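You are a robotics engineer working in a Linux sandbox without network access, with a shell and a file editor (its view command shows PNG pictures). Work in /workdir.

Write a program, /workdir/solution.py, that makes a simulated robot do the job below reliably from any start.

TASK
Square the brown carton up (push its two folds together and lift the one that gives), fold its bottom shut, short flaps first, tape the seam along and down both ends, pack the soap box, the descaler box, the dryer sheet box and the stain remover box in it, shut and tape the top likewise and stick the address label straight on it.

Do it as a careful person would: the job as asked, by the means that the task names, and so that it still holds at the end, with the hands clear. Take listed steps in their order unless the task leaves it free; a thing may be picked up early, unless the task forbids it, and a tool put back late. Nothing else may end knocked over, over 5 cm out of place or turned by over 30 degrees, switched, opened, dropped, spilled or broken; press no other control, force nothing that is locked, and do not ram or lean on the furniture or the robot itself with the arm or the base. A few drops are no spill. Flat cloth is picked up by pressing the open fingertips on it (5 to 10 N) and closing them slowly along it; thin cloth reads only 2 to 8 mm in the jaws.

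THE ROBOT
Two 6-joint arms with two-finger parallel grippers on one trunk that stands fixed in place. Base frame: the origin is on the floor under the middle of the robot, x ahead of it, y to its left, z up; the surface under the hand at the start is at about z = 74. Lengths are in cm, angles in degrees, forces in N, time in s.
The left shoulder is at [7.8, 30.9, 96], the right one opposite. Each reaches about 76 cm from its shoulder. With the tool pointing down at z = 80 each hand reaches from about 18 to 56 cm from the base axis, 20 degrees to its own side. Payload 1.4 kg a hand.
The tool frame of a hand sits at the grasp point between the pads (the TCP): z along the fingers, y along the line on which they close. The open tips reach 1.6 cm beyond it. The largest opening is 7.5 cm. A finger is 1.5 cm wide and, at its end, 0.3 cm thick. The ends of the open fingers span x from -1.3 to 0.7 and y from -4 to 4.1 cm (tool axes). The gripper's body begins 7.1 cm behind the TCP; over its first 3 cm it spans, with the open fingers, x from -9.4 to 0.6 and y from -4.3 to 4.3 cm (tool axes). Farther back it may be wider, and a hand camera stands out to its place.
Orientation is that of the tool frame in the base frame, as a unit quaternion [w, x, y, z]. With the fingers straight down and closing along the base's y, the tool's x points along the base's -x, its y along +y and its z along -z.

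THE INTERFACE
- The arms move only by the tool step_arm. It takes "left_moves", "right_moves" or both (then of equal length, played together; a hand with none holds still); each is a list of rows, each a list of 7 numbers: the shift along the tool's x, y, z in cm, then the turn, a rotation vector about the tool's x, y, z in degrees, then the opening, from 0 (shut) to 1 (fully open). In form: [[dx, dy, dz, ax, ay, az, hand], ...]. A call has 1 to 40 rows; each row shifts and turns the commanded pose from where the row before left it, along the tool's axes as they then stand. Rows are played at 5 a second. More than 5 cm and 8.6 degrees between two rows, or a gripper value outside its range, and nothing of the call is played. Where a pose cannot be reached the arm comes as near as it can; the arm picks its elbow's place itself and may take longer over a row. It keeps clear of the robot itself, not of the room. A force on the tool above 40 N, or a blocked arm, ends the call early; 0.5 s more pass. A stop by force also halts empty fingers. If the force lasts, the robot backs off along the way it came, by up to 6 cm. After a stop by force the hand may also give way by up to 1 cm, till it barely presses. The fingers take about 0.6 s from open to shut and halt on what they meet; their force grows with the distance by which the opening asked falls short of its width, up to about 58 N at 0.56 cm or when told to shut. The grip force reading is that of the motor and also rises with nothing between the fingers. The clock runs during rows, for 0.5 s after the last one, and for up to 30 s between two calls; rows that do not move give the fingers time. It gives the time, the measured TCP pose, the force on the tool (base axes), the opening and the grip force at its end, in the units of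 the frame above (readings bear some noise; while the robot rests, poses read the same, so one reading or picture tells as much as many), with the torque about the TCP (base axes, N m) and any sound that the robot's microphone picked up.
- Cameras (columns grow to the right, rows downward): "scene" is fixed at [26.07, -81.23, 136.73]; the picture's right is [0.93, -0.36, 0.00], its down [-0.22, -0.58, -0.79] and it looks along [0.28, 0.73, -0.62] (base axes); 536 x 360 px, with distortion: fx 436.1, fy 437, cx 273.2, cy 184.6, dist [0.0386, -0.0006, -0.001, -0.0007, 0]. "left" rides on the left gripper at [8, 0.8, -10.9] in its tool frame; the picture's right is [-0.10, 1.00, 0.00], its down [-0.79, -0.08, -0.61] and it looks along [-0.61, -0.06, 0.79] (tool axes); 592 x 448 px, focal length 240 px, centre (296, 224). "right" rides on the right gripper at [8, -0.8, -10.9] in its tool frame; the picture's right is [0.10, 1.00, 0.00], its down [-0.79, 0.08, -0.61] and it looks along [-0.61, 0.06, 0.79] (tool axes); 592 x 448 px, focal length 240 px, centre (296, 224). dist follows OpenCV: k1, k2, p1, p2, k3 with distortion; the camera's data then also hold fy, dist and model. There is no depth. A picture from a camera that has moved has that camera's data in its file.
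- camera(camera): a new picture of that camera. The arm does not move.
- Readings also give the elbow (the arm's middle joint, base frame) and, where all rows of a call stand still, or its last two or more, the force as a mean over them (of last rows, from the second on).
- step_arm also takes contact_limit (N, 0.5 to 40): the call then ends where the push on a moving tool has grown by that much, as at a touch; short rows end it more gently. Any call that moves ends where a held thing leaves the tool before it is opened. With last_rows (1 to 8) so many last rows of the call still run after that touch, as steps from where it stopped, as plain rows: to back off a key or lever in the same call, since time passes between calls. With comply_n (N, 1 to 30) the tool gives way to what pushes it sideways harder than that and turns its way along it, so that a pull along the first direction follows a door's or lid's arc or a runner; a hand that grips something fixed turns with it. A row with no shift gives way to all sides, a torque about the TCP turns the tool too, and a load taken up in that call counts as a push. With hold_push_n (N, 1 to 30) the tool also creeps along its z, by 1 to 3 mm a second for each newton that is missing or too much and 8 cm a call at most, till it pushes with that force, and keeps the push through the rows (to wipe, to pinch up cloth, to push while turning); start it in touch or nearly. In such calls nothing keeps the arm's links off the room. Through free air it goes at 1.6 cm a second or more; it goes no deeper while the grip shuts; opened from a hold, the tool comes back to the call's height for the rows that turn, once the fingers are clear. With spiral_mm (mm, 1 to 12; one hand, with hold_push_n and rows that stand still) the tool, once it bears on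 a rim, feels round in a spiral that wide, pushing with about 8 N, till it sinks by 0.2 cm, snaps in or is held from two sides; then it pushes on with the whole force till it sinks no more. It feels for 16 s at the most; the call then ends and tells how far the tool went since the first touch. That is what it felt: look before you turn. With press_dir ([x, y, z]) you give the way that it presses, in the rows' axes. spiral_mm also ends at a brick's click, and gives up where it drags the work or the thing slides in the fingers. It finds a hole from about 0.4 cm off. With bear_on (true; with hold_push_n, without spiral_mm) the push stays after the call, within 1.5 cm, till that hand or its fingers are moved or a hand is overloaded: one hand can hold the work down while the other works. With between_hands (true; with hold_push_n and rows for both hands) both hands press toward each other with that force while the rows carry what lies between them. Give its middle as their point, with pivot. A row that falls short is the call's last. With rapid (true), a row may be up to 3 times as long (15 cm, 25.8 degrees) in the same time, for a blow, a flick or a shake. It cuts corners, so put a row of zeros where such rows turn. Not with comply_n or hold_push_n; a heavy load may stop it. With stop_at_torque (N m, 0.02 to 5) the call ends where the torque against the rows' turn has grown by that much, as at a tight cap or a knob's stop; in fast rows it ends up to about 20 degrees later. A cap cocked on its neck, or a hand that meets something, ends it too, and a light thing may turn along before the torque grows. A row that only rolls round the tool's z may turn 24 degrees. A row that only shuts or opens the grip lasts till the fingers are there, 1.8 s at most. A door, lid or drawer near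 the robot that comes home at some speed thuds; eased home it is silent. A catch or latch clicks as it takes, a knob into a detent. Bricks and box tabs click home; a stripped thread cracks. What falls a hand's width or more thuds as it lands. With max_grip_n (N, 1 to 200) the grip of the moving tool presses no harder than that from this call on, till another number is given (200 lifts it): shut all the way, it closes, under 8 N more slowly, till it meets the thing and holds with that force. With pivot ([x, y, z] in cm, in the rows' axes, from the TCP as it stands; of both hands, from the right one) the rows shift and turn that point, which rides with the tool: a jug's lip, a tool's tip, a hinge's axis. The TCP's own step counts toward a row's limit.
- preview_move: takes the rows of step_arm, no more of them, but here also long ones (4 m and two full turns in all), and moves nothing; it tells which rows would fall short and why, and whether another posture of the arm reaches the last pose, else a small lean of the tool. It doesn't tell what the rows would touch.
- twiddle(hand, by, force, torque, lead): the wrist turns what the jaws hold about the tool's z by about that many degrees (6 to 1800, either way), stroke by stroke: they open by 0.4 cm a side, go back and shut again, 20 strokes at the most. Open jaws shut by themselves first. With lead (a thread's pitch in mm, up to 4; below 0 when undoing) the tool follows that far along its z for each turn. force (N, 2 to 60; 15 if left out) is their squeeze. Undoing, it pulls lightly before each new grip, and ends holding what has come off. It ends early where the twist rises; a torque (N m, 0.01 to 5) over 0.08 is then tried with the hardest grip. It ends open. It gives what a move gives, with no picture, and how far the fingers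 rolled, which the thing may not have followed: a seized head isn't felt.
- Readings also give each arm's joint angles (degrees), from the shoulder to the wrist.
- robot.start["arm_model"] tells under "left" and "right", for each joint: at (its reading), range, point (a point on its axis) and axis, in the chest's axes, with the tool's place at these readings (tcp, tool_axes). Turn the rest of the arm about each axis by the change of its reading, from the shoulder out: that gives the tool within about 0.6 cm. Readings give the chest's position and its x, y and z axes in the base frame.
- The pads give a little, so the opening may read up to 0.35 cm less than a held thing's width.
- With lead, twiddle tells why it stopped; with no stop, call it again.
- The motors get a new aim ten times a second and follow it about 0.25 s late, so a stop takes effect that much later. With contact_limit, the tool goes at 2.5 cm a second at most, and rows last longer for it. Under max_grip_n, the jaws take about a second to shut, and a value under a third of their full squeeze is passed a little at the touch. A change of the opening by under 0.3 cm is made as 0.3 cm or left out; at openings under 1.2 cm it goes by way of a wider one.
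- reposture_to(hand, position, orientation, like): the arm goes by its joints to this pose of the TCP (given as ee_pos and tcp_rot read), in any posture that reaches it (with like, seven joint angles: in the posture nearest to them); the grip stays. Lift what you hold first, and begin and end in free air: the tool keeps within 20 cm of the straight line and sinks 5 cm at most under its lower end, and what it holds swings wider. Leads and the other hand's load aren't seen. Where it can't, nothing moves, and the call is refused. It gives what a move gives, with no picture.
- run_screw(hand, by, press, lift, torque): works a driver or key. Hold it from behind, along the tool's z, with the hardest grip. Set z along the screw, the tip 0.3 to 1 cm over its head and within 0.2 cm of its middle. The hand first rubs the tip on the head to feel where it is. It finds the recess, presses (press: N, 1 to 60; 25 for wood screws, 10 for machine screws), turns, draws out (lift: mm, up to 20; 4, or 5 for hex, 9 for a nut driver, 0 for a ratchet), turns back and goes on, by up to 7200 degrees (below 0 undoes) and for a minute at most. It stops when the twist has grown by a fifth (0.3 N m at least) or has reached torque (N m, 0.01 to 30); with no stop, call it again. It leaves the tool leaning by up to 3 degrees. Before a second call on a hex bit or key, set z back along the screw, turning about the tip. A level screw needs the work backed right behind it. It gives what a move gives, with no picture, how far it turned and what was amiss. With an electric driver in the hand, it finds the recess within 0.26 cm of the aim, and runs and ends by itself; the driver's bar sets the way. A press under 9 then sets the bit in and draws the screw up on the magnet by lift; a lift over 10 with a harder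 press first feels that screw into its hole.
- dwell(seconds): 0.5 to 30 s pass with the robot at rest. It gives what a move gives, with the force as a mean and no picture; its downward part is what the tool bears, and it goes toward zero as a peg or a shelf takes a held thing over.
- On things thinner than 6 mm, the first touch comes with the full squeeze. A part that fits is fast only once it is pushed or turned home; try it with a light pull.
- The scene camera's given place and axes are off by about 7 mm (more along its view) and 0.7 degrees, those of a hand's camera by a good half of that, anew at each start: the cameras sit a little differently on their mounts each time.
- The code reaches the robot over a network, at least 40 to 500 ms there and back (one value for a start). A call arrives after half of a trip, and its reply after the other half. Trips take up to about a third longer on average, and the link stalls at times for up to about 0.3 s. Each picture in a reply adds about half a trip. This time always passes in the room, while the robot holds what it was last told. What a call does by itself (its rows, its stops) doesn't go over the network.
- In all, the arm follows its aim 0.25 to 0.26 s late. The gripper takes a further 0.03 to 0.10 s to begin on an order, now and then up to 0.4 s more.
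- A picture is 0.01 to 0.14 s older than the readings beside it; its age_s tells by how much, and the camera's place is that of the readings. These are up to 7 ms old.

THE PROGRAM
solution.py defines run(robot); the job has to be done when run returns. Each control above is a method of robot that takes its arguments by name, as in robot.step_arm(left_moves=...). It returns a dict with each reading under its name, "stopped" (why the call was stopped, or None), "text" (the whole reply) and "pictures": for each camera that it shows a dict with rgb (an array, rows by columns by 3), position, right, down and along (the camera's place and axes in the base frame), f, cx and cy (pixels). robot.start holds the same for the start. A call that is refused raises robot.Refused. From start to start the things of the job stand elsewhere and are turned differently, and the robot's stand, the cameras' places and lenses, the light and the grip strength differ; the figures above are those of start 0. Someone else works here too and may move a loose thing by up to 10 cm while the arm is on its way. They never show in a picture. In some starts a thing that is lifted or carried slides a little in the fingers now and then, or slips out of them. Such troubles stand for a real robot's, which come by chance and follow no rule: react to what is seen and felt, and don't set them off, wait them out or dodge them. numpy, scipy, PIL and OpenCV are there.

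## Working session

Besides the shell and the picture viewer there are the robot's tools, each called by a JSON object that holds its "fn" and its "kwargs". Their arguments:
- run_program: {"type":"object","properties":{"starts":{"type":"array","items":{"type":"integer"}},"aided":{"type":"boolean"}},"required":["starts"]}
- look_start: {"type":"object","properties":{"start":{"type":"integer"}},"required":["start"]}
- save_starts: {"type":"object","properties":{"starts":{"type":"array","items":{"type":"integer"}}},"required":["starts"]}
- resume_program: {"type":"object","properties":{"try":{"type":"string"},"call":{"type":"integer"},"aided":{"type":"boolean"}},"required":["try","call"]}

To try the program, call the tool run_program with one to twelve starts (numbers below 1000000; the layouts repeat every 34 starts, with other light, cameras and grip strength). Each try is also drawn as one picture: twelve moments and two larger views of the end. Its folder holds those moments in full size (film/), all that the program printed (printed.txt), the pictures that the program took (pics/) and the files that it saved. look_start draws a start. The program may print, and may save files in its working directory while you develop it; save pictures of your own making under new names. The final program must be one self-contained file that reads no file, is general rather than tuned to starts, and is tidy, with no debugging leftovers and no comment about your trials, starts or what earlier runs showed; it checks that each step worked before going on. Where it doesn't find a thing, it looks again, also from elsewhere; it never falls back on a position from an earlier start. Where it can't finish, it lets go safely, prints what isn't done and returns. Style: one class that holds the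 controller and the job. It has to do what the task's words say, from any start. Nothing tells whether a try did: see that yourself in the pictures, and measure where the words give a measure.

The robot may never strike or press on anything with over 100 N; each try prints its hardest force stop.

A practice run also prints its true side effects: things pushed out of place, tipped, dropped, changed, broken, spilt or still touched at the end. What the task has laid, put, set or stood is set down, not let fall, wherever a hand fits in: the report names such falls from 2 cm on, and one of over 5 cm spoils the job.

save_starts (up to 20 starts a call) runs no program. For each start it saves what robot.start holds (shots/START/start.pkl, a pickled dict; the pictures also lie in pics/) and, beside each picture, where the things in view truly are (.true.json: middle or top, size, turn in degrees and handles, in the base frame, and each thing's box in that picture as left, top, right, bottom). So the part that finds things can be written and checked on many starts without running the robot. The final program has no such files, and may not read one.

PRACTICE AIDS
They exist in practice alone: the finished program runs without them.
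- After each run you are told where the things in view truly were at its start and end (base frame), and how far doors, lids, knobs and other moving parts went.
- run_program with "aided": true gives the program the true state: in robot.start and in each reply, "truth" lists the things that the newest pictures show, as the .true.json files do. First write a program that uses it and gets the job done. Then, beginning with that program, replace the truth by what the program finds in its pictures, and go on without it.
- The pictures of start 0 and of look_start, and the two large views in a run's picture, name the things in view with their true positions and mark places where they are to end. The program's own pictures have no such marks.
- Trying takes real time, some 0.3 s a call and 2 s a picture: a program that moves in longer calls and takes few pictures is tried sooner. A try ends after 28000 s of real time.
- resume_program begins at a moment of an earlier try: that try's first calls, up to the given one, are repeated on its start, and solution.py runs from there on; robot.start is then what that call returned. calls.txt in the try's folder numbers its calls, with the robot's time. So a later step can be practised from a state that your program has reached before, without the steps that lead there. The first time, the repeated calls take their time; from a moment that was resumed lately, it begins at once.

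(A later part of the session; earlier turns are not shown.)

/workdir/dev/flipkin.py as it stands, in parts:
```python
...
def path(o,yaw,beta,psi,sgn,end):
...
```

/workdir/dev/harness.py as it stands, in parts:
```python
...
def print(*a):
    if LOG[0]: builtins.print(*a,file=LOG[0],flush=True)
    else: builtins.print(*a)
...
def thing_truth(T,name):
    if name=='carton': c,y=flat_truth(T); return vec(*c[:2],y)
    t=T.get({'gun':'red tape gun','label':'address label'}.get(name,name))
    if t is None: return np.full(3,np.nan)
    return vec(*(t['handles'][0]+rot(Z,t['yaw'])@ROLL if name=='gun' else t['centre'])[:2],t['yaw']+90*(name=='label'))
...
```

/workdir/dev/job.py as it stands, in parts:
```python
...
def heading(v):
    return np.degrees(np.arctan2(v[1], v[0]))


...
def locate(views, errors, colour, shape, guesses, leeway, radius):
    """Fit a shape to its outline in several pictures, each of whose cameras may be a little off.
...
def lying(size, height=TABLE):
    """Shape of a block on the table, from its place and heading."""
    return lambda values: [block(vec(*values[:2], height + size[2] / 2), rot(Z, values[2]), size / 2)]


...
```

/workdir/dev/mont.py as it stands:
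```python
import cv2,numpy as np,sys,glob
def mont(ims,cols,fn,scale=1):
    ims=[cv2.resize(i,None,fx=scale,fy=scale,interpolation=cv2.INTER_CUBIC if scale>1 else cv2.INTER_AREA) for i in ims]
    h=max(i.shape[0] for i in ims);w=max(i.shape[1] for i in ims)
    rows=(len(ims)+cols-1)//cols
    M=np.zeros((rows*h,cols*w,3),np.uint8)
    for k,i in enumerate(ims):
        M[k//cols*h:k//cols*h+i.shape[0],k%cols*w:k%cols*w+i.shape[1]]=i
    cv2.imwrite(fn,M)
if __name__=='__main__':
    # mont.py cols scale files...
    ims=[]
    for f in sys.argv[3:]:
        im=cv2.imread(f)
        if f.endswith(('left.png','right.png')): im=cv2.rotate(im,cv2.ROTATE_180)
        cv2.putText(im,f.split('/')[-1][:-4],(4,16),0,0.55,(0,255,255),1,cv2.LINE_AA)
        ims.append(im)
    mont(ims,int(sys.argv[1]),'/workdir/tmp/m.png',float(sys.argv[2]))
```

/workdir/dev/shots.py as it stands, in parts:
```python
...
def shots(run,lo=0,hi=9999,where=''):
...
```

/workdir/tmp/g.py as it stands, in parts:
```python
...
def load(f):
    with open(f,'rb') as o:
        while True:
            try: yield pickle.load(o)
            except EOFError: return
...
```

```bash
cd /workdir; cat dev/harness.py; cat dev/stub.sh; cat dev/sum.sh dev/out.sh; cat solution.py
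```

```text
"""Development harness: logging, checkpoints, truth in place of vision, mock robot."""
import sys,os,pickle,glob,time,traceback,inspect
sys.path.insert(0,'/workdir/dev')
import job
from job import *
from scipy.optimize import least_squares
np.set_printoptions(precision=1,suppress=True,linewidth=220)
SKIP=('robot','reading','T','random')
import builtins
LOG=[None]
def print(*a):
    if LOG[0]: builtins.print(*a,file=LOG[0],flush=True)
    else: builtins.print(*a)
def carton_truth(T,lastn=None):
    M={'':(0,-7.6,0),'back wall':(0,7.6,0),'left wall':(10.65,0,0),'right wall':(-10.65,0,0)}
    for e,k in(('bottom',-1),('top',1)):
        M.update({f'front {e} flap':(0,-7.5,5.05*k),f'back {e} flap':(0,7.5,5.05*k),f'left {e} flap':(10.6,0,4.7*k),f'right {e} flap':(-10.6,0,4.7*k)})
    ns=[t['n'] for n,t in T.items() if n.startswith('brown carton') and 'inside' not in n]
    ok=[k for k in ns if ns.count(k)>=4]
    if not ok: return None
    nn=max(ok); a,b=[],[]
    for k,m in M.items():
        t=T.get(('brown carton '+k).strip())
        if t and t['n']>=nn: a.append(m); b.append(t['pivot'] if 'flap' in k else t['centre'])
    a,b=np.array(a),np.array(b); sh0=0
    for k,f in(('left wall',1),('right wall',1),('back wall',-1)):
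        t=T.get('brown carton '+k)
        if t and t['n']>=nn: sh0=np.radians(t['now']-90)*f
    def model(sh): q=a.copy(); q[:,0]+=a[:,1]*np.sin(sh); q[:,1]*=np.cos(sh); return q
    q=model(sh0); R0=Rotation.align_vectors(b-b.mean(0),q-q.mean(0))[0]
    res=lambda x:np.r_[(x[3:6]+Rotation.from_rotvec(x[:3]).apply(model(x[6]))-b).ravel(),(x[6]-sh0)*(30 if sh0 else .05)]
    x=least_squares(res,np.r_[R0.as_rotvec(),b.mean(0),sh0]).x; R=Rotation.from_rotvec(x[:3]).as_matrix()
    fl={''.join(w[0] if w!='bottom' else 'B' for w in n.split()[2:-1]):t['now'] for n,t in sorted(T.items()) if t['n']>=nn and n.endswith('flap')}
    return x[3:6],R,-np.degrees(x[6]),fl,nn
def flat_truth(T):
    """centre and heading of u (to the left) of the flat carton"""
    M={'':(0,7.5),'back wall':(0,-7.5),'left wall':(0,10.5),'right wall':(0,-10.5)}
    for e,k in(('bottom',-1),('top',1)):
        M.update({f'front {e} flap':(8.9*k,7.5),f'back {e} flap':(8.9*k,-7.5),f'left {e} flap':(8.5*k,10.5),f'right {e} flap':(8.5*k,-10.5)})
    a,b=[],[]
    for k,m in M.items():
        t=T.get(('brown carton '+k).strip())
        if t: a.append(complex(*m)); b.append(complex(*t['centre'][:2]))
    a,b=np.array(a),np.array(b); r=((b-b.mean())*np.conj(a-a.mean())).sum(); r/=abs(r); c=b.mean()-r*a.mean()
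    return vec(c.real,c.imag,TABLE+0.5),np.degrees(np.angle(r))+90
def thing_truth(T,name):
    if name=='carton': c,y=flat_truth(T); return vec(*c[:2],y)
    t=T.get({'gun':'red tape gun','label':'address label'}.get(name,name))
    if t is None: return np.full(3,np.nan)
    return vec(*(t['handles'][0]+rot(Z,t['yaw'])@ROLL if name=='gun' else t['centre'])[:2],t['yaw']+90*(name=='label'))
def belief(p,name):
    if name=='carton': return vec(*p.centre[:2],heading(p.axes[:,0]))
    if name=='gun': return p.gun.copy()
    if name=='label': c,y=p.label; return vec(*c[:2],y)
    c,R,_=p.obstacles[name]; return vec(*c[:2],heading(R[:,0]))
def thing_error(p,T,name):
    e=belief(p,name)-thing_truth(T,name); e[2]=wrap(e[2],180); return e
def survey_report(p,T):
    return ' '.join(f'{n[:4]}{thing_error(p,T,n)}' for n in('carton','gun','label',*BOXES))+f" edge {p.table_edge:.0f} back {p.obstacles['back'][0][0]-20:.0f} left {p.obstacles['left'][0][1]-20:.0f}"
class Proxy:
    def __init__(s,robot,n=0):
        s.r=robot; s.n=n; s.start=robot.start; s.T={}; s.Refused=robot.Refused; s.note(robot.start); s.mock=type(robot).__name__=='Mock'; s.t0=time.time()
    def note(s,r):
        for t in r.get('truth',[]): s.T[t['name']]=dict(t,n=s.n)
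    def carton(s):
        c=carton_truth(s.T)
        if c is None or c[4]!=s.n: return ''
        p,R,sk,fl,_=c
        return f' C{p} y{heading(R[:,0]):.0f} uz{np.degrees(np.arcsin(R[2,0])):.0f} w{heading((np.cross(R[:,0],Z)@R[:,2],R[2,2])):.0f} sk{sk:.0f} '+' '.join(f'{k}{v:.0f}' for k,v in fl.items() if abs(v)>2.5 and not 88.5<v<91.5)
    def where(s):
        return '/'.join(f'{f.function}:{f.lineno}' for f in inspect.stack(0)[2:] if f.filename.endswith('job.py') and f.function not in('play','move','run','<lambda>','work'))[:60]
    def camera(s,camera):
        r=s.r.camera(camera=camera); s.n+=1; s.note(r)
        if not s.mock:
            with open('shots.pkl','ab') as o: pickle.dump(dict(n=s.n,camera=camera,where=s.where(),T=s.T,state=s.p.state(),reading={k:v for k,v in s.p.reading.items() if k not in('pictures','truth')},pic=r['pictures'][camera]),o)
        return r
    def step_arm(s,**kw):
        p=s.p; warn=''; aim=dict(p.command)
        for h in OTHER:
            P,R,g=aim[h]
            for row in kw.get(h+'_moves',[]): P,R,g=P+R@row[:3],R@spin(row[3:6]),row[6]
            aim[h]=(P,R,g)
        old_aim=p.command; p.command=aim
        try: return s.step2(kw)
        finally: p.command=old_aim
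    def step2(s,kw):
        p=s.p; warn=''
        for h in OTHER:
            if h+'_moves' in kw:
                m=inverse(h,*p.command[h][:2])
                if m[1]<3: warn+=f' !!{h} margin {m[1]:.0f} {m[0]}'
                if s.mock:
                    c=p.clearance(h,m[0],p.command[h][2],ignore=list(p.obstacles)+['table'])
                    if c<0:
                        a,ra=p.balls(h,m[0],p.command[h][2]); b,rb=p.balls(OTHER[h],p.joints(OTHER[h]),p.command[OTHER[h]][2])
                        D=norm(a[:,None]-b[None])-ra[:,None]-rb; i,j=np.unravel_index(D.argmin(),D.shape)
                        warn+=f' !!{h} arms {D.min():.1f} ball {i}/{len(a)} {a[i]} vs {j}/{len(b)} trunk {min((box_distance(a,t)-ra).min() for t in TRUNK):.1f}'
        r=s.r.step_arm(**kw); s.n+=1; s.note(r); old=p.reading; p.reading=r
        o=f'#{s.n} {s.where()}'
        for h in OTHER:
            if h+'_moves' in kw: o+=f' {h[0].upper()}{p.tip(h)} e{norm(p.read_pose(h)[0]-p.command[h][0]):.1f} F{norm(p.force(h)):.0f} g{p.gap(h):.2f}'
        extra={k:v for k,v in r.items() if not k.startswith(('left_','right_','chest')) and k not in('t','text','truth','pictures','arm_model','stops so far') and 'joints allow' not in k and v}
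        for l in r['text'].split('\n'):
            if 'leant' in l: warn+=' !!'+l
        if 'label' in o and not s.mock:
            t=s.T['address label']; warn+=f" LAB{'?' if t['n']<s.n else ''}{vec(*t['centre'])} y{t['yaw']:.0f} t{t['tilt']} z{t['foot_top_z']} {t['size']}"
        if not s.mock:
            print(o+s.carton()+warn,str(extra)[:200] if extra else '')
            with open('log.pkl','ab') as f: pickle.dump((s.n,dict(p.command),p.errors.mean,{k:v for k,v in r.items() if k!='pictures'}),f)
        elif warn:
            key=s.where().split(':')[0]
            if key!=getattr(s,'lastkey',''): print(o+warn)
            s.lastkey=key
        return r
PUSH=job.pushing
class Mock:
    mock=True
    class Refused(Exception): pass
    def __init__(s,n):
        from viz import truth
        s.start=pickle.load(open(f'/workdir/shots/{n%34}/start.pkl','rb')); s.start['truth']=list(truth(n).values()); s.rows=0; s.layout=n%34; s.pushes=[]
        def spy(hand,p,axes,*a,**k):
            P,R=PUSH(hand,p,axes,*a,**k); pt=k.get('point',a[2] if len(a)>2 else TIP); s.pushes=s.pushes[-40:]+[(hand,P-R@pt,R,p-axes@pt,axes)]; return P,R
        job.pushing=spy
    def step_arm(s,**k):
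        r={a:b for a,b in s.start.items() if a not in('truth','pictures')}; r['stopped']=None; r['text']=''
        for h in OTHER:
            p,R,g=s.p.command[h]
            for hh,P1,R1,P0,R0 in s.pushes[::-1]:
                if hh==h and np.abs(R1-R).max()<1e-6 and norm(P1-p)<4: p,R=P0+p-P1,R0; break
            q=Rotation.from_matrix(R).as_quat(); r[h+'_ee_pos']=list(p); r[h+'_tcp_rot']=[q[3],*q[:3]]
            for row in k.get(h+'_moves',[]):
                assert norm(row[:3])<=5 and norm(row[3:6])<=8.6,row
        s.rows+=max(len(k.get(h+'_moves',[])) for h in OTHER)
        return r
    def camera(s,camera): return {'pictures':s.start['pictures']}
class Dev(Packer):
    """truth in place of vision"""
    def __init__(s,robot,load=None):
        px=Proxy(robot); px.p=s
        if px.mock: robot.p=s
        else:
            LOG[0]=open('log.txt','w')
            if not load: pickle.dump({k:v for k,v in robot.start.items()},open('start.pkl','wb'))
        Packer.__init__(s,px)
        if load:
            d=pickle.load(open(load,'rb')); px.n=d.pop('n'); T=d.pop('T'); px.T={**T,**{k:dict(v,n=px.n) for k,v in px.T.items()}} if not px.mock else T
            r=d.pop('reading'); s.__dict__.update(d); s.on_table=np.float32(s.on_table)
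            if px.mock or 'left_ee_pos' not in s.reading: s.reading=r
    def state(s): return {k:v for k,v in s.__dict__.items() if k not in SKIP}
    def save(s,name):
        if s.robot.mock: return
        pickle.dump(dict(s.state(),n=s.robot.n,T=s.robot.T,reading={k:v for k,v in s.reading.items() if k!='pictures'}),open(f'{name}.pkl','wb')); print('CKPT',name,'call',s.robot.n)
    def shoot(s,*cams):
        for c in cams: s.robot.camera(camera=c)
    def true_carton(s):
        p,R,sk,fl,n=carton_truth(s.robot.T)
        if n<s.robot.n-3: print('   stale truth',n)
        for flip in (np.diag([1,1,1]),np.diag([1,-1,-1]),np.diag([-1,-1,1]),np.diag([-1,1,-1])):
            if np.trace(s.axes.T@R@flip)>2: break
        R=R@flip
        return p,heading(R[:,0]),sk*(-flip[0,0]*flip[1,1])
    def trust(s,fit,least):
        s.q=fit.found if fit else 0; return Packer.trust(s,fit,least)
    def fit_carton(s,*a,**k):
        f=Packer.fit_carton(s,*a,**k); s.q=f.found; s.flaps_seen=f.values[4:]
        if f.found<0.6: print('   low carton fit q%.2f'%f.found,f.values)
        return f
    def report_carton(s,before):
        p,yaw,sk=s.true_carton(); print('   saw carton: moved',s.centre-before,'err',s.centre-p,'yaw %.1f skew %.1f'%(wrap(heading(s.axes[:,0])-yaw),s.skew-sk),'flaps',s.flaps_seen,'q%.2f'%s.q)
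    def see_carton(s,hands=(LEFT,RIGHT),skews=(0,),flaps=None,views=None):
        if s.robot.mock:
            for h in hands*(views is None): s.go_and_look(h)
            return []
        b=s.centre; v=Packer.see_carton(s,hands,skews,flaps,views); s.report_carton(b); return v
    def see_how_it_lies(s):
        if s.robot.mock: return s.see_carton()
        b=s.centre; Packer.see_how_it_lies(s); s.report_carton(b)
    def tape_found(s,*a): return vec((1,1,1),(0,0,0)) if s.robot.mock else Packer.tape_found(s,*a)
    def see_seam(s):
        if s.robot.mock: s.set_carton(upper=SHUT); return True
        b=s.centre; r=Packer.see_seam(s); s.report_carton(b); return r
    def glance(s,*c):
        if s.robot.mock: return True
        b=s.centre; r=Packer.glance(s,*c)
        if s.skew>70: print('   saw folds',r,thing_error(s,s.robot.T,'carton'),'q%.2f'%s.q,'offsets',s.errors.mean[:12])
        else: s.report_carton(b)
        return r
    def checked(s,name,f,*a):
        if s.robot.mock: return
        b=belief(s,name); f(s,*a); print('   saw',name,'moved',belief(s,name)-b,'err',thing_error(s,s.robot.T,name),'q%.2f'%s.q)
    def see_label(s): s.checked('label',Packer.see_label)
    def see_gun(s): s.checked('gun',Packer.see_gun)
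    def see_box(s,hand,name): s.checked(name,Packer.see_box,hand,name)
    def look(s,*c):
        return [] if s.robot.mock else Packer.look(s,*c)
    def feel_table(s,h):
        if not s.robot.mock: Packer.feel_table(s,h)
    def survey(s):
        T=s.robot.T
        if not s.robot.mock:
            Packer.survey(s); print('  ',survey_report(s,s.robot.T)); print('   spot',vec(*s.spot),'gun',s.gun,'flat',s.centre,'%.0f'%heading(s.axes[:,0]),'offsets',s.errors.mean[:12]); return
        s.look_round(); c,yaw=flat_truth(T); s.set_carton(c,rot(Z,yaw)@rot(X,-90),FLAT_SKEW,OPEN,OPEN)
        w=pickle.load(open('/workdir/dev/world.pkl','rb'))[s.robot.r.layout]; s.table_edge=5*round(w['edge']/5); g=w['gun']
        if s.robot.r.layout in (23,33): s.table_edge=20
        hy=T['pump housing']['centre'][1] if 'pump housing' in T else {2:56,3:56,16:56,23:36,24:56,25:41,29:46,30:41}[s.robot.r.layout]
        if g[1]>0 or g[2]>35: g=vec(s.table_edge+16,hy-101,10)
        s.set_gun(*(vec(g[0],g[1],0)+rot(Z,g[2])@ROLL)[:2],g[2])
        s.obstacles['back']=(vec(s.table_edge+64,0,TABLE),np.eye(3),vec(20,100,27)); s.obstacles['left']=(vec(s.table_edge+30,min(50,hy-6)+20,TABLE),np.eye(3),vec(30,20,7))
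        s.on_table=np.float32((GRID[...,0]>s.table_edge)&(GRID[...,1]>s.gun[1]-16)); s.gun_home=s.gun; s.choose_spot(); print('   edge',s.table_edge,'spot',vec(*s.spot),'gun',s.gun,'flat',s.centre,'%.0f'%heading(s.axes[:,0]))
        for n in BOXES: s.set_box(n,T[n]['centre'],T[n]['yaw'])
        s.set_label(*thing_truth(T,'label'))
    def gap(s,h):
        if not s.robot.mock: return Packer.gap(s,h)
        f=inspect.stack(0)[1].function
        return 2.2 if 'gun' in f else BOXES[inspect.stack(0)[1].frame.f_locals['name']][1] if 'box' in f else 0.3
    def choose(s,hand,options,poses,*a,**k):
        o=Packer.choose(s,hand,options,poses,*a,**k)
        if inspect.stack(0)[2].function not in('grasp_cost','<listcomp>','pack') and (s.verbose or s.chosen_cost>4): print('   chose',inspect.stack(0)[1].function,inspect.stack(0)[2].function,hand,'cost %.1f'%s.chosen_cost,'base',[round(c,2) for c,x in options if x is o])
        return o
    verbose=False
    def far_flap_angle(s): return Packer.far_flap_angle(s)
    def trace(s,t):
        if not s.robot.mock or 'TROUBLE' in t or 'gun way' in t: print('      ',t)
    def move_box(s,hand,name,places):
        a=s.obstacles[name][0]; r=Packer.move_box(s,hand,name,places); (s.robot.mock and s.chosen_cost<2) or print('   moved',name[:4],hand[0],a[:2],'->',s.obstacles[name][0][:2],len(places),'c%.1f'%s.chosen_cost); return r
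def stages(p,names,a=0,b=99):
    for i,n in list(enumerate(names))[a:b]:
        p.save(n+'2'*(n in names[:i]))
        if not p.robot.mock: print('==',n)
        try: getattr(p,n)()
        except RuntimeError as e:
            print('FAILED',n,e); p.robot.mock or builtins.print('FAILED',n,e); return False
    p.save('end'); return True
ALL=['survey','clear_space','square_up','bring_to_work_spot','stand_up','fold_flaps','turn_for_taping','fold_near_flap','shut_far_flap','tape','turn_over','pack','fold_flaps','turn_for_taping','fold_near_flap','shut_far_flap','tape','take_label','stick_label','return_gun']
#!/bin/bash
# dev/stub.sh [RUN_startK stage[2] [last_stage_index] [extra python]] : writes the dev solution.py, prints the call to resume from
cd /workdir
if [ -z "$1" ] || [ "$1" = "-" ]; then LOAD=None; FROM=0; else
LOAD="'/workdir/runs/$1/$2.pkl'"; grep "CKPT $2 " runs/$1/log.txt
FROM=$(python3 -c "
A=['survey','clear_space','square_up','bring_to_work_spot','stand_up','fold_flaps','turn_for_taping','fold_near_flap','shut_far_flap','tape','turn_over','pack','fold_flaps2','turn_for_taping2','fold_near_flap2','shut_far_flap2','tape2','take_label','stick_label','return_gun']
print(A.index('${5:-$2}'))"); fi
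cat > solution.py <<Q
import sys; sys.path.insert(0,'/workdir/dev')
from harness import *
def run(robot):
    p=Dev(robot,load=$LOAD)
    ${4:-pass}
    stages(p,ALL,$FROM,${3:-99})
Q
#!/bin/bash
# dev/sum.sh RUN : stage starts, troubles and stops of every start of a run
for d in /workdir/runs/$1_start*; do echo "--- ${d##*/}"; python3 - $d <<'Q'
import sys,re
n=0;o=[]
for l in open(sys.argv[1]+'/log.txt'):
    l=re.sub(r' +',' ',l.strip())
    if l.startswith('#'):
        n=int(l.split()[0][1:])
        m=re.search(r"'stopped': '(.*?)[:(]? *(\(the read|$)",l)
        if m: o.append(f"\n  #{n} {l.split()[1][:40]} STOP {l.split('stopped in')[-1][:70]}\n")
    elif l.startswith('=='): o.append(f'{l[3:]}@{n}')
    elif re.match(r'FAILED|TROUBLE|tape \[|lies',l): o.append(f'\n  #{n} {l[:110]}\n')
print(re.sub(r'\n \n','\n',' '.join(o)))
Q
done
#!/bin/bash
# dev/out.sh RUN_startK from to : compact log between two call numbers
cd /workdir/runs; python3 - "$@" <<'P'
import sys,re
a=int(sys.argv[2]) if len(sys.argv)>2 else 0; b=int(sys.argv[3]) if len(sys.argv)>3 else 9999; n=0
L=open(sys.argv[1]+'/log.txt').read().split('\n')
if a<0: a=max(int(l.split()[0][1:]) for l in L if l.startswith('#'))+a
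for l in L:
    if l.startswith('#'):
        n=int(l.split()[0][1:]); w=l.split(' '); fs=[f for f in w[1].split('/') if not f.startswith(('grip','go:'))]
        w[1]='/'.join(['T' if fs[0].startswith('travel') else fs[0]]+([fs[1].split(':')[0]] if len(fs)>1 and fs[0].startswith(('travel','carry','fold:','roll')) else [])); l=' '.join(w)
        if re.search('T/(look_round|go_and_look)',l) and '!!' not in l and '{' not in l: continue
        l=re.sub(r' uz-?[01]\b','',l); l=re.sub(r' w-?(0|1|89|90|91)\b','',l); l=re.sub(r'\[ +','[',l); l=re.sub(r' +',' ',l)
    if a<=n<=b and not l.startswith('CKPT'): print(l[:260])
P
import sys; sys.path.insert(0,'/workdir/dev')
from harness import *
def run(robot):
    p=Dev(robot,load=None)
    pass
    stages(p,ALL,0,99)
```

```bash
cd /workdir; python - <<'E'
import pickle,re,glob
seen=set()
for d in ['runs/077_start0','runs/077_start22','runs/077_start3']:
    f=open(d+'/log.pkl','rb'); k=0
    while True:
        try: n,cmd,err,r=pickle.load(f)
        except EOFError: break
        t=r['text']
        if 'as far as' in t or 'short' in t:
            k+=1
            if k<3: print(d,n,[l for l in t.split('\n') if not re.match(r'(left|right)_|chest|t:',l)],r.get('stopped'))
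    print(d,k)
E
dev/out.sh 077_start0 275 335
```

```text
runs/077_start0 472 ['right hand out of reach, approached as far as the arm can: row 4 (row 4: joint 4 at its end (1 is at the shoulder); short by 0.3 cm and 7.0 degrees)', "right joints allow a turn about the tool's z of: [0.0, -50.0]"] None
runs/077_start0 473 ['right hand out of reach, approached as far as the arm can: row 1 (row 1: joint 4 at its end (1 is at the shoulder); short by 0.2 cm and 6.0 degrees)', "right joints allow a turn about the tool's z of: [0.0, -50.0]"] None
runs/077_start0 83
runs/077_start22 225 ['right hand out of reach, approached as far as the arm can: row 3 (row 3: joint 4 at its end (1 is at the shoulder); short by 0.5 cm and 0.0 degrees)', "right joints allow a turn about the tool's z of: [0.0, -70.0]"] None
runs/077_start22 272 ['right hand out of reach, approached as far as the arm can: row 1 (row 1: joint 4 at its end (1 is at the shoulder); short by 0.7 cm and 0.0 degrees)', "right joints allow a turn about the tool's z of: [0.0, -60.0]"] None
runs/077_start22 6
runs/077_start3 0
       lies 0 0 q0.85 [1. 1.]
   saw carton: moved [-2.8 -0.2  0. ] err [-0.5 -0.3  0.2] yaw 0.0 skew -1.2 flaps [1.1 2. ] q0.85
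== pack
#279 T/park R[22.1 -54.5 98.6] e0.6 F4 g7.51 C[39.7 -20.9 79.2] y92 sk-1 
#280 T/take_box L[41.4 6.9 85.7] e0.2 F3 g7.20 C[39.7 -20.9 79.2] y92 sk-1 
   saw soap box moved [0.2 0.2 0.1] err [-0.5  0.1  0.1] q0.72
#283 take_box:1632 L[41.7 7. 82.9] e0.4 F1 g7.20 C[39.8 -20.9 79.2] y92 sk-1 
#284 reach:478 L[41.8 7. 79.3] e0.5 F1 g7.20 C[39.8 -20.9 79.2] y92 sk-1 
#285 reach:478 L[41.7 7.1 78.8] e0.5 F3 g7.20 C[39.8 -20.9 79.2] y92 sk-1 
#286 reach:478 L[41.7 7.3 75.5] e0.4 F1 g7.20 C[39.8 -20.9 79.2] y92 sk-1 
#287 take_box:1634 L[41.6 7.5 75.4] e0.2 F0 g4.99 C[39.8 -20.9 79.2] y92 sk-1 
#288 take_box:1635 L[41.3 7.4 81.8] e0.9 F4 g4.99 C[39.8 -20.9 79.2] y92 sk-1 
#289 T/move_box L[41.4 -0.1 82.6] e0.4 F6 g4.99 C[39.7 -20.9 79.2] y92 sk-1 
#290 reach:478 L[41.3 -0.2 75.8] e0.2 F1 g4.99 C[39.7 -20.9 79.2] y92 sk-1 
#291 let_go:1652 L[41.3 -0.1 75.8] e0.3 F2 g6.98 C[39.7 -20.9 79.2] y92 sk-1 
#292 move_box:1673 L[41.2 -0.2 84.3] e0.6 F2 g6.98 C[39.7 -20.9 79.2] y92 sk-1 
   moved soap l [41.  7.] -> [41.  0.] 31 c0.0
#293 T/park L[25. 48.2 98.1] e0.2 F3 g7.49 C[39.8 -21. 79.2] y92 sk-1 
#294 T/take_box R[42.8 -1.6 85.6] e0.2 F6 g7.20 C[39.7 -20.9 79.2] y92 sk-1 
   saw soap box moved [ -0.2   0.3 180.2] err [-0.8  0.5 -0.8] q0.66
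#307 T/take_box R[42.4 -1.1 85.4] e0.3 F2 g7.20 C[39.7 -20.9 79.2] y92 sk-1 
   saw soap box moved [-0. -0.  0.] err [-0.8  0.5 -0.8] q0.66
#320 T/take_box R[42.5 -1.1 85.4] e0.4 F3 g7.20 C[39.7 -20.9 79.2] y92 sk-1 
   saw soap box moved [-0.  0. -0.] err [-0.8  0.5 -0.8] q0.66
#333 take_box:1632 R[42.7 -0.9 82.6] e0.5 F0 g7.20 C[39.7 -20.9 79.2] y92 sk-1 
#334 reach:478 R[42.5 -0.9 78.9] e0.5 F1 g7.20 C[39.7 -20.9 79.2] y92 sk-1 
#335 reach:478 R[42.6 -0.9 75.8] e0.5 F1 g7.20 C[39.7 -20.9 79.2] y92 sk-1 
```

```bash
cd /workdir; cat dev/pic.py | head -40; cat dev/shots.py; cat src/b_things.py; sed -n 1,190p src/b_vision.py
```

```text
"""dev/pic.py cols scale RUN:call[,call...] ... : montage of the program's pictures by the log's call numbers (or lo-hi ranges, with /camera)"""
import sys,pickle,cv2; sys.path.insert(0,'/workdir/dev')
from mont import mont
ims=[]
for a in sys.argv[3:]:
    run,sel=a.split(':'); sel,_,cam=sel.partition('/'); R=[[int(x) for x in s.split('-')] for s in sel.split(',')]
    f=open(f'/workdir/runs/{run}/shots.pkl','rb')
    while True:
        try: d=pickle.load(f)
        except EOFError: break
        if any(r[0]<=d['n']<=r[-1] for r in R) and d['camera'][0] in (cam or 'lrs'):
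            im=d['pic']['rgb'][...,::-1].copy()
            if d['camera']!='scene': im=cv2.rotate(im,cv2.ROTATE_180)
            cv2.putText(im,f"{run[4:]} {d['n']} {d['camera']}",(4,16),0,0.55,(0,255,255),1,cv2.LINE_AA); ims.append(im)
mont(ims[:12],int(sys.argv[1]),'/workdir/tmp/m.png',float(sys.argv[2]))
"""load the camera calls of a run as (n, where, Packer with that state, view)"""
import sys; sys.path.insert(0,'/workdir/dev')
from harness import *
def shots(run,lo=0,hi=9999,where=''):
    f=open(f'/workdir/runs/{run}/shots.pkl','rb')
    while True:
        try: d=pickle.load(f)
        except EOFError: return
        if lo<=d['n']<=hi and where in d['where']:
            p=Packer.__new__(Packer); p.__dict__.update(d['state']); p.reading=d['reading']; p.trace=lambda t:0
            yield d,p,p.view(d['camera'],d['pic'])

# The carton: u along its long side, v along its short side, w along the tube.
HALF_LONG, HALF_SHORT, HALF_HIGH, FLAP, CARD = 10.65, 7.6, 5.05, 7.4, 0.35
CREASES = (10.5, 7.5)  # u and v of the upright creases, on the walls' inner faces
SHORT_HINGE, LID = 4.7, 0.6  # short flaps' hinges above the middle; shut flaps' top above those hinges
FLAT_SKEW = 88
OPEN, TENT, SHUT = (0, 0, 0, 0), (86, 86, 36, 44), (90, 90, 90, 90)  # flap angles: left, right, far, near
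FOLD_YAW, TAPE_YAW = 90, 128
HOLD = 6.5  # u at which the left hand holds the long flaps shut

BOXES = {'soap box': vec(8.2, 5.0, 3.2), 'descaler box': vec(8.0, 4.8, 4.2),
         'dryer sheet box': vec(8.5, 5.2, 3.6), 'stain remover box': vec(7.5, 4.0, 3.6)}

# The tape gun, from a point on its handle: x towards the head, z up while it lies.
ROLLER, ROLL, GUN_MASS_CENTRE = vec(23.5, -3.3, 0), vec(13.2, 2.55, 0), vec(12, 1, 0)
GUN_WEIGHT, GUN_HEIGHT = 4.5, 2.9
HANDLE, HUB = (vec(1.25, 0, 0), vec(7.2, 1.1, 1.4)), (2.45, 3.75)
GUN_PARTS = {'handle': HANDLE, 'roll': (ROLL, vec(5.2, 5.2, 2.9)), 'roller': (vec(21, -1.5, 0), vec(4, 3.2, 2.9))}
GUN_BALLS = vec((-5, 0, 0, 2), (-1, 0, 0, 2), (6, 0, 0, 2), (*ROLL, 5.8), (19, -1, 0, 3), (*ROLLER, 2.7))
# Grips on its handle: the first is the one for taping, the others serve to slide it about.
GUN_GRIPS = [(vec(5.5, 0, -2), down(0, 20, 180)), (vec(3.5, 0, -2), down(0, 35)), (vec(1.5, 0, -2), down(0, 8)),
             (vec(-1, 0, -1.6), down(0, 55)), (vec(3, 0, -2), down(180, 45))]
GUN_STEP = vec(3.5, 3.5, 20)

LABEL = vec(11.4, 7.6, 0.1)
LABEL_HEIGHT, LABEL_SIDE = 7.5, 2.9
FEEDER = (vec(2.6, 0, -3.75), vec(5.9, 6, 3.75))  # from the label's middle, x away from its free end


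def working_gun(yaw, lean):
    """Axes of the gun standing on its roller, its handle leaning towards the heading yaw."""
    return rot(Z, yaw) @ rot(Y, lean) @ np.column_stack([-Z, -X, Y])



PARKED = {LEFT: (vec(25, 48, 98), down(35, 10)), RIGHT: (vec(22, -55, 99), down(-55, 15))}
BOX_GRIP, FLOOR = 25, 0.8
GRID = vec(*[[(x, y, TABLE) for y in range(-72, 51)] for x in range(12, 91)])
FOOT = vec(*[(x, y, 0) for x in (-1, -0.5, 0, 0.5, 1) for y in (-1, 0, 1)])


# Colours as (hue, its spread, least saturation) of the logarithms of red and of blue over green.
COLOURS = {'carton': (-55, 19, 0.25), 'tape': (-58, 16, 0.75), 'gun': (-8, 17, 0.5), 'table': (145, 30, 0.12),
           'soap box': (-84, 11, 0.35), 'descaler box': (143, 25, 0.42),
           'dryer sheet box': (30, 20, 0.22), 'stain remover box': (-152, 25, 0.25)}
COMPANIONS = {'label': 'feeder', 'gun': 'tape'}  # the colour that goes with a thing's own
DISC = cv2.getStructuringElement(cv2.MORPH_ELLIPSE, (5, 5))
TABLE_TINT = vec(-0.16, 0.11)
CORNERS = vec(*[(x, y, z) for x in (-1, 1) for y in (-1, 1) for z in (-1, 1)])
RING = np.column_stack([cos(np.arange(0, 360, 24)), sin(np.arange(0, 360, 24)), np.zeros(15)])
FINGER = vec((0.6, 0, 1.6), (-1, 0, 1.6), (-1, 0.3, 1.6), (0.6, 0, -7.1), (0.6, 3, -5.8), (0.6, 3, -7.1), (-9, 0, -6.3))
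PALM = vec(-4.4, 0, -10) + CORNERS * vec(5, 4.6, 3.3)


def ramp(value, middle, width):
    return np.clip((value - middle) / width + 0.5, 0, 1)


def project(view, points, nudge=None):
    """Pixels of points; the nudge is how far the camera is turned about its pivot and shifted."""
    nudge = view.nudge if nudge is None else nudge
    local = ((points - view.pivot - nudge[3:]) @ spin(nudge[:3]) + view.pivot - view.position) @ view.axes
    xy = local[..., :2] / np.maximum(local[..., 2:], 0.5)
    return xy * (1 + view.bulge * np.minimum((xy**2).sum(-1, keepdims=True), 1)) * view.focal + view.middle


def sample(image, pixels):
    """The image's values at these pixels, zero outside of it."""
    flat = np.clip(pixels, -9, 2000).reshape(-1, 1, 2).astype(np.float32)
    parts = [cv2.remap(image, flat[i:i + 30000], None, cv2.INTER_LINEAR) for i in range(0, len(flat), 30000)]
    return np.concatenate(parts or [np.zeros(0)]).reshape(pixels.shape[:-1])


def cover(view, solids):
    """Mask of what these convex solids hide."""
    mask = np.zeros(view.light.shape, np.float32)
    for solid in solids:
        hull = cv2.convexHull(project(view, solid).astype(np.float32))
        cv2.fillConvexPoly(mask, np.round(hull * 8).astype(np.int32), 1, shift=3)
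    return mask


def share(view, colour):
    """How much each pixel has of this colour."""
    if colour == 'label':
        return ramp(view.light - view.level, 0.1, 0.3) * (1 - ramp(view.saturation, 0.15, 0.06))
    if colour == 'feeder':
        return 1 - ramp(view.light - view.level, -0.6, 0.3)
    hue, spread, least = COLOURS[colour]
    return ramp(view.saturation, least, 0.35 * least) * (1 - ramp(np.abs(wrap(view.hue - hue)), spread, 8))


def evidence(view, colour):
    """Picture that is 1 on things of this colour, -1 on others and 0 where it cannot be told."""
    if colour not in view.evidence:
        own, coloured = share(view, colour), ramp(view.saturation, 0.27, 0.1)
        other = np.maximum(coloured, share(view, 'table'))
        if colour not in BOXES:
            other = np.maximum(other, ramp(view.light, 4.4, 0.2))
        if colour == 'table':
            own = own * (1 - share(view, 'descaler box')) * (1 - share(view, 'feeder'))
        telling = (own - other * (1 - own)) * ramp(view.light, 2.6, 0.3) if colour in COLOURS else 2 * own - 1
        if colour in BOXES:  # they have white bands and lettering
            telling = (telling + 0.7 * (1 - other) * (1 - own) * ramp(view.light - view.level, -1, 0.3)).astype(np.float32)
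            telling = cv2.morphologyEx(cv2.morphologyEx(telling, cv2.MORPH_CLOSE, DISC), cv2.MORPH_OPEN, DISC)
        view.evidence[colour] = (telling * view.open).astype(np.float32)
    return view.evidence[colour]


def outline(view, solids, spacing=5):
    """Points on the silhouette of convex solids, as weights of their corners, and its outward normals."""
    corners = np.vstack(solids)
    pixels, ahead = project(view, corners), (corners - view.position) @ view.axes[:, 2] > 2
    weights, normals, first = [np.zeros((0, len(corners)))], [np.zeros((0, 2))], 0
    for solid in solids:
        hull = first + cv2.convexHull(pixels[first:first + len(solid)].astype(np.float32), returnPoints=False)[:, 0]
        first += len(solid)
        for a, b in zip(hull, np.roll(hull, -1)):
            edge = pixels[b] - pixels[a]
            if ahead[a] and ahead[b] and norm(edge) > 2:
                count = int(np.clip(norm(edge) / spacing, 1, 30))
                t = (np.arange(count) + 0.5) / count
                weights.append(np.zeros((count, len(corners))))
                weights[-1][:, a], weights[-1][:, b] = 1 - t, t
                normals.append(np.tile(vec(edge[1], -edge[0]) / norm(edge), (count, 1)))
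    weights, normals = np.vstack(weights), np.vstack(normals)
    outside = sample(cover(view, solids), project(view, weights @ corners) + 2.5 * normals) < 0.5
    return weights[outside], normals[outside]


def match_edges(view, colour, solids, reach):
    """For points of the silhouette that are in sight: weights, normals, where the edge was found and how plain it is."""
    weights, normals = outline(view, solids)
    pixels, steps = project(view, weights @ np.vstack(solids)), np.arange(-reach - 3, reach + 3.1, 0.5)
    profiles = sample(evidence(view, colour), pixels[:, None] + normals[:, None] * steps[:, None])
    windows, taper = np.lib.stride_tricks.sliding_window_view(profiles, 13, axis=1), vec(1, 2, 3, 3, 3, 2) / 14
    inside, outside = windows[..., :6] @ taper, -windows[..., :6:-1] @ taper
    plain = np.minimum(inside, outside)
    best = (inside + outside + plain - 0.2 * np.abs(steps[6:-6]) / reach).argmax(1)
    seen = np.abs(profiles[:, 2 * reach - 1:2 * reach + 14]).mean(1) > 0.45
    plain = plain[np.arange(len(best)), best]
    keep = seen | (plain > 0.3)
    return weights[keep], normals[keep], (pixels + normals * steps[6 + best, None])[keep], plain[keep]


def search(view, colour, solids, shifts):
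    """How well the solids, moved by each of the shifts, explain the picture."""
    weights, normals = outline(view, solids, 8)
    if len(weights) < 6:
        return np.zeros(len(shifts))
    points, picture = weights @ np.vstack(solids), cv2.blur(evidence(view, colour), (3, 3))
    pixels = project(view, points + shifts[:, None])
    margin = np.clip(0.9 * view.focal[0] / norm(points.mean(0) - view.position), 2.5, 7) * normals
    inside, outside = sample(picture, pixels - margin), sample(picture, pixels + margin)
    return (inside - 0.7 * outside * np.maximum(inside, 0.3)).mean(1) / 1.7


def locate(views, errors, colour, shape, guesses, leeway, radius):
    """Fit a shape to its outline in several pictures, each of whose cameras may be a little off.

    shape(values) gives convex solids; the first two values are its place, which is sought within the
    radius round each guess. The result has the values, the cameras' nudges and the share of the outline found.
    """
    links, play = np.vstack([view.links for view in views]), np.concatenate([view.play for view in views])
    nudges, spread = links @ errors.mean, links @ errors.spread @ links.T + np.diag(play**2)
    steps = np.linspace(-radius, radius, 2 * min(radius, 8) + 1)
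    shifts = vec(*[(x, y, 0) for x in steps for y in steps])
    near, best = [], None
    for view, nudge, variance in zip(views, nudges.reshape(-1, 6), np.diag(spread).reshape(-1, 6)):
        view.nudge = nudge
        sway = np.radians(np.sqrt(variance[:3].max())) * norm(vec(*guesses[0][:2], TABLE) - view.pivot)
        near.append(norm(shifts[:, None] - shifts) < min(1 + 3 * sway, 7))
    for guess in guesses:
        scores = vec(*[search(view, colour, shape(guess), shifts) for view in views]) - 0.004 * norm(shifts)
        total = sum(np.where(close, np.maximum(score, 0), 0).max(1) + 0.2 * score for score, close in zip(scores, near))
        if best is None or total.max() > best[0]:
            best = (total.max(), guess, total.argmax(), scores)
    _, start, index, scores = best
    own = [np.where(close[index], score, -9).argmax() if score[close[index]].max() > 0.15 else index for score, close in zip(scores, near)]
    count, fitted = len(start), [SimpleNamespace(**vars(view)) for view in views]
    state = prior = np.r_[start[:2] + shifts[index, :2], start[2:], nudges]
    firmness = block_diag(np.diag(1 / vec(*leeway)**2), np.linalg.inv(spread))
    for turn, reach in enumerate((7, 7, 5, 3, 3, 2)):
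        solids = shape(state[:count])
        matches = [match_edges(view, colour, [solid + (shifts[i] - shifts[index]) * (turn == 0) for solid in solids], reach)
                   for view, i in zip(fitted, own)]

        def misfit(values, corners=np.vstack(solids)):
            return np.concatenate([((project(view, weights @ corners, nudge) - found) * normals).sum(1) for view, nudge,
                                   (weights, normals, found, _) in zip(views, values[count:].reshape(-1, 6), matches)])

        trust = np.concatenate([ramp(plain, 0.35, 0.3) / (1 + len(plain) / 25) for *_, plain in matches])
        misses, probes = misfit(state), state + 0.01 * np.eye(len(state))
        slopes = (np.column_stack([misfit(probe, np.vstack(shape(probe[:count]))) for probe in probes[:count]]
                                  + [misfit(probe) for probe in probes[count:]]) - misses[:, None]) / 0.01
        step = 0 * state
        for scale in ((30, 8, 3) if turn == 0 else (reach, reach / 2, reach / 2)):
            weighted = slopes.T * trust / (1 + ((misses + slopes @ step) / scale)**2)
            normal = weighted @ slopes + firmness
            step = np.linalg.solve(normal, firmness @ (prior - state) - weighted @ misses)
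        state = state + step
        for view, nudge in zip(fitted, state[count:].reshape(-1, 6)):
            view.nudge = nudge
    plain, covariance = np.concatenate([plain for *_, plain in matches]), np.linalg.inv(normal)
    return SimpleNamespace(values=state[:count], doubt=np.sqrt(np.diag(covariance))[:count], views=fitted,
                           lesson=(links, play, state[count:], covariance[count:, count:]),
                           found=((plain > 0.25) & (np.abs(misses + slopes @ step) < 1.8)).sum() / (len(plain) + 5))


def block(centre, axes, half):
    return centre + (CORNERS * half) @ axes.T


def lying(size, height=TABLE):
    """Shape of a block on the table, from its place and heading."""
    return lambda values: [block(vec(*values[:2], height + size[2] / 2), rot(Z, values[2]), size / 2)]


def label_shape(values):
    return lying(LABEL, TABLE + LABEL_HEIGHT)(values)


def gun_shape(values):
    """The tape gun's red parts, its handle and the hub of its roll, from the roll's place and the heading."""
    roll, axes = vec(*values[:2], TABLE + GUN_HEIGHT), rot(Z, values[2])
    return [block(roll + axes @ (HANDLE[0] - ROLL), axes, HANDLE[1]), roll + HUB[0] * Z + HUB[1] * RING]
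```

```bash
cd /workdir; export OMP_NUM_THREADS=1 OPENBLAS_NUM_THREADS=1; python dev/pic.py 2 1 077_start0:295-296 077_start0:308-309; cat > tmp/t5.py <<'E'
import sys; sys.path.insert(0,'/workdir/dev')
from shots import *
S=list(shots('077_start0',295,296))
d,p,v=S[0]; views=[s[2] for s in S]
name='soap box'; centre,axes,_=p.obstacles[name]
for radius,turns in ((3,(0,)),(12,range(-45,46,15))):
    fit=locate(views,p.errors,name,lying(p.sizes[name]),[vec(*centre[:2],heading(axes[:,0]))+t*Z for t in turns],(3,3,15),radius)
    print(fit.values,fit.doubt,fit.found,thing_truth(d['T'],name))
E
python tmp/t5.py
```

```text
[ 41.2   0.4 -39.3] [0.2 0.3 1.2] 0.36619718309859156 [ 41.6  -0.2 -44. ]
[ 41.2   0.4 -39.5] [0.2 0.3 1.2] 0.3380281690140845 [ 41.6  -0.2 -44. ]
```

View /workdir/tmp/m.png

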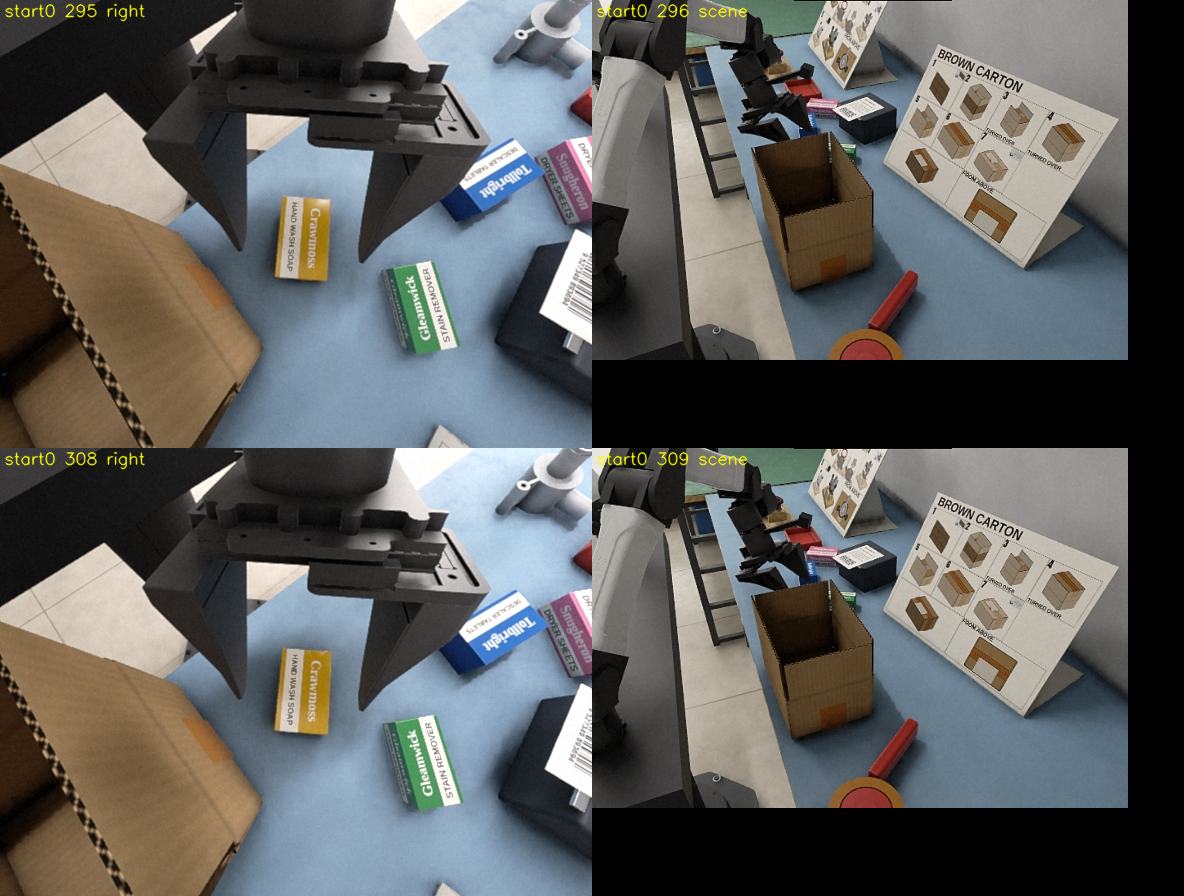

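```bash
cd /workdir; grep -h "leant" runs/07*/log.txt | head -3 | cut -c1-300; for s in 22 0 3; do echo "-- $s"; grep -E "roll:|tape \[|tape_seam" runs/077_start$s/log.txt | awk '{print $1,$2,$0}' | sed -E 's/^(#[0-9]+) ([^ ]+) .* (R\[[^]]*\]).*(\{.*)$/\1 \3 \4/; s/^(#[0-9]+) ([^ ]+) .* ([RL]\[[^]]*\]) e[^{]*$/\1 \3/' | cut -c1-110 | head -42 | paste - - ; done
```

```text
#340 put_in:1527/fetch:1493/pack:1540 R[ 42.1 -13.6  78.7] e1.8 F2 g4.67 C[ 43.9 -19.5  79.4] y93 uz-0 w89 sk1 ft4 !!the right forearm leant on something, up to 5 N 
#341 let_go:1418/put_in:1528/fetch:1493/pack:1540 R[ 42.2 -13.5  78.7] e2.0 F1 g5.68 C[ 43.9 -19.6  79.3] y93 uz-0 w90 sk1  !!the right forearm leant on something, up to 6 N 
#342 put_in:1529/fetch:1493/pack:1540 R[ 42.7 -15.4  94.6] e0.3 F1 g5.68 C[ 43.4 -19.7  79.2] y92 uz-0 w90 sk1 ft4 !!the right forearm leant on something, up to 4 N 
-- 22
#177 R[ 56.1 -49.2  75.3]	#178 R[ 56.2 -49.3  75.3]
#188 R[ 47.3 -45.1  77.8]	#189 R[ 47.1 -45.1  79.6]
#190 R[ 59.1 -33.6 105.8]	#193 R[ 56.5 -30.  105.6]
#194 R[ 55.6 -28.9 105.4] {'heard': 'rip'}	#195 R[ 54.7 -28.  107.1] {'heard': 'rip'}
#196 R[ 53.7 -27.1 108.5] {'heard': 'rip'}	#197 R[ 53.4 -26.8 108.9]
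#198 R[ 52.5 -25.7 111.4]	#199 R[ 51.3 -23.9 112.1]
#200 R[ 50.9 -23.6 110.7] {'heard': 'rip'}	#201 R[ 50.  -22.4 110.6] {'heard': 'rip'}
#202 R[ 48.4 -20.  110.6] {'heard': 'rip'}	#203 tape_seam:1506/tape:1489 #203 tape_seam:1506/tape:1489 L[37.4 -6.6 94.7] e0.3 F4 g0.00 C[ 46.6 -20.5  86.
#204 L[ 46.4 -12.   95.4]	#205 L[ 46.5 -11.9  92.2]
#206 R[ 43.9 -14.2 109.4] {'heard': 'rip'}	#207 R[ 39.9  -9.4 108.2] {'heard': 'rip'}
#208 R[ 36.9  -5.5 107.4] {'heard': 'rip'}	#209 R[ 35.3  -3.  107.4] {'heard': 'rip'}
#210 R[ 33.2  -0.6 107.7]	#211 R[ 33.   -0.7 105.6]
#212 R[ 33.5  -1.6 105. ] {'heard': 'rip'}	#213 R[ 33.7  -1.5 103.7] {'heard': 'rip'}
#214 R[ 33.6  -1.6 102.5]	#215 R[ 33.6  -1.5 101.2] {'heard': 'rip'}
#216 R[ 33.5  -1.5 101.3]	#217 R[ 32.3   0.2 101.7]
#218 R[ 28.2   4.9 103.3] {'heard': 'snap'}	#219 R[ 30.3   2.2 109.4]
#220 R[ 37.1  -5.8 113.6]	#221 L[47.  -5.5 96.9]
#222 R[ 47.5 -44.7  80.3]	#223 R[ 47.4 -44.8  75.2]
tape [1.        tape [1. 1. 0.] bare [0.  0.  0.2]	tape [1.        tape [1. 1. 0.] bare [0. 0. 1.]
#242 R[ 46.9 -44.8  76.6]	#243 R[ 46.9 -44.9  79.2]
#244 R[ 59.2 -33.  105.1]	#245 L[ 42.  -14.5 101.3]
-- 0
#187 R[ 52.3 -48.2  75.2]	#188 R[ 52.2 -48.1  75.1]
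#197 R[ 43.1 -44.8  77.6]	#198 R[ 42.8 -44.8  79.4]
#199 R[ 56.  -32.1 105.3]	#202 R[ 53.9 -28.2 105.4]
#203 R[ 53.  -27.3 105.7] {'heard': 'rip'}	#204 R[ 52.  -26.2 107. ] {'heard': 'rip'}
#205 R[ 51.  -25.4 108.5]	#206 R[ 50.7 -25.2 108.9] {'heard': 'rip'}
#207 R[ 49.8 -24.1 111.5]	#208 R[ 48.5 -22.2 111.9]
#209 R[ 48.2 -22.2 111.2] {'heard': 'rip'}	#210 R[ 47.  -20.9 110.9] {'heard': 'rip'}
#211 R[ 46.9 -20.4 111. ]	#212 R[ 44.8 -18.2 111. ] {'heard': 'rip'}
#213 L[33.7 -5.6 94.6]	#214 L[ 43.1 -10.8  95.5]
#215 L[ 43.1 -10.4  92.1]	#216 R[ 39.9 -12.7 109.8] {'heard': 'rip'}
#217 R[ 36.1  -8.3 108.5] {'heard': 'rip'}	#218 R[ 32.9  -4.7 107.8] {'heard': 'rip'}
#219 R[ 31.2  -2.2 107.7] {'heard': 'rip'}	#220 R[ 29.    0.2 107.1]
#221 R[ 29.    0.1 105.4]	#222 R[ 29.7  -1.1 105.1] {'heard': 'rip'}
#223 R[ 29.9  -1.  103.8] {'heard': 'rip'}	#224 R[ 30.   -0.9 102.3] {'heard': 'rip'}
#225 R[ 30.   -0.9 101.1]	#226 R[ 30.   -0.8 101.1]
#227 R[ 28.5   0.9 101.5]	#228 R[ 24.1   5.6 103.4] {'heard': 'snap'}
#229 R[ 26.3   2.9 109.5]	#230 R[ 33.4  -5.  113.4]
#231 L[43.1 -4.  96.9]	#232 R[ 44.4 -44.   84. ]
#233 R[ 42.9 -44.7  79.8]	#234 R[ 43.  -44.7  75.1]
tape [1.        tape [1.  1.  0.6] bare [0. 0. 0.]	tape [1.        tape [1.  1.  0.8] bare [0. 0. 0.]
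-- 3
#150 R[ 48.3 -41.8  75.2]	#151 R[ 48.2 -41.6  75.1]
#163 R[ 45.9 -42.5  77.8]	#164 R[ 45.9 -42.6  79.5]
#165 R[ 54.8 -32.  105.4]	#168 R[ 53.6 -27.8 105.5]
#169 R[ 52.5 -26.9 105.7] {'heard': 'rip'}	#170 R[ 51.8 -25.8 106.9] {'heard': 'rip'}
#171 R[ 50.9 -24.8 108.4]	#172 R[ 50.5 -24.7 108.9]
#173 R[ 49.6 -23.5 111.6]	#174 R[ 48.1 -21.8 112.2]
#175 R[ 47.9 -21.8 111.6]	#176 R[ 47.7 -21.7 111.2] {'heard': 'rip'}
#177 R[ 46.7 -20.5 111. ]	#178 R[ 46.4 -19.9 111. ] {'heard': 'rip'}
#179 R[ 44.6 -17.9 111. ] {'heard': 'rip'}	#180 L[33.1 -5.4 94.3]
#181 L[ 42.6 -10.3  94.6]	#182 L[ 42.6 -10.2  92.3]
#183 R[ 39.6 -12.4 109.8] {'heard': 'rip, rip'}	#184 R[ 35.3  -8.1 108.5] {'heard': 'rip'}
#185 R[ 32.2  -4.5 107.6] {'heard': 'rip'}	#186 R[ 30.5  -2.2 107.6] {'heard': 'rip'}
#187 R[ 28.4   0.4 107.3]	#188 R[ 28.3   0.2 107.4]
#189 R[ 28.2  -0.3 105.3]	#190 R[ 28.7  -1.  105.1] {'heard': 'rip'}
#191 R[ 28.8  -1.  104. ] {'heard': 'rip'}	#192 R[ 29.   -0.8 102.4] {'heard': 'rip'}
#193 R[ 28.9  -0.9 101.4]	#194 R[ 28.8  -0.7 101.4]
#195 R[ 27.5   0.7 101.1]	#196 R[ 23.1   5.5 103.5] {'heard': 'snap'}
#197 R[ 25.7   3.1 109.5]	#198 R[ 32.5  -4.9 113.5]
#199 L[42.4 -3.7 96.6]	#200 R[ 45.9 -42.5  80.3]
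#201 R[ 45.8 -42.3  75.1]	tape [1.        tape [1. 1. 0.] bare [0. 0. 1.]
tape [1.        tape [1. 1. 0.] bare [0. 0. 1.]	#220 R[ 45.7 -42.3  77. ]
```

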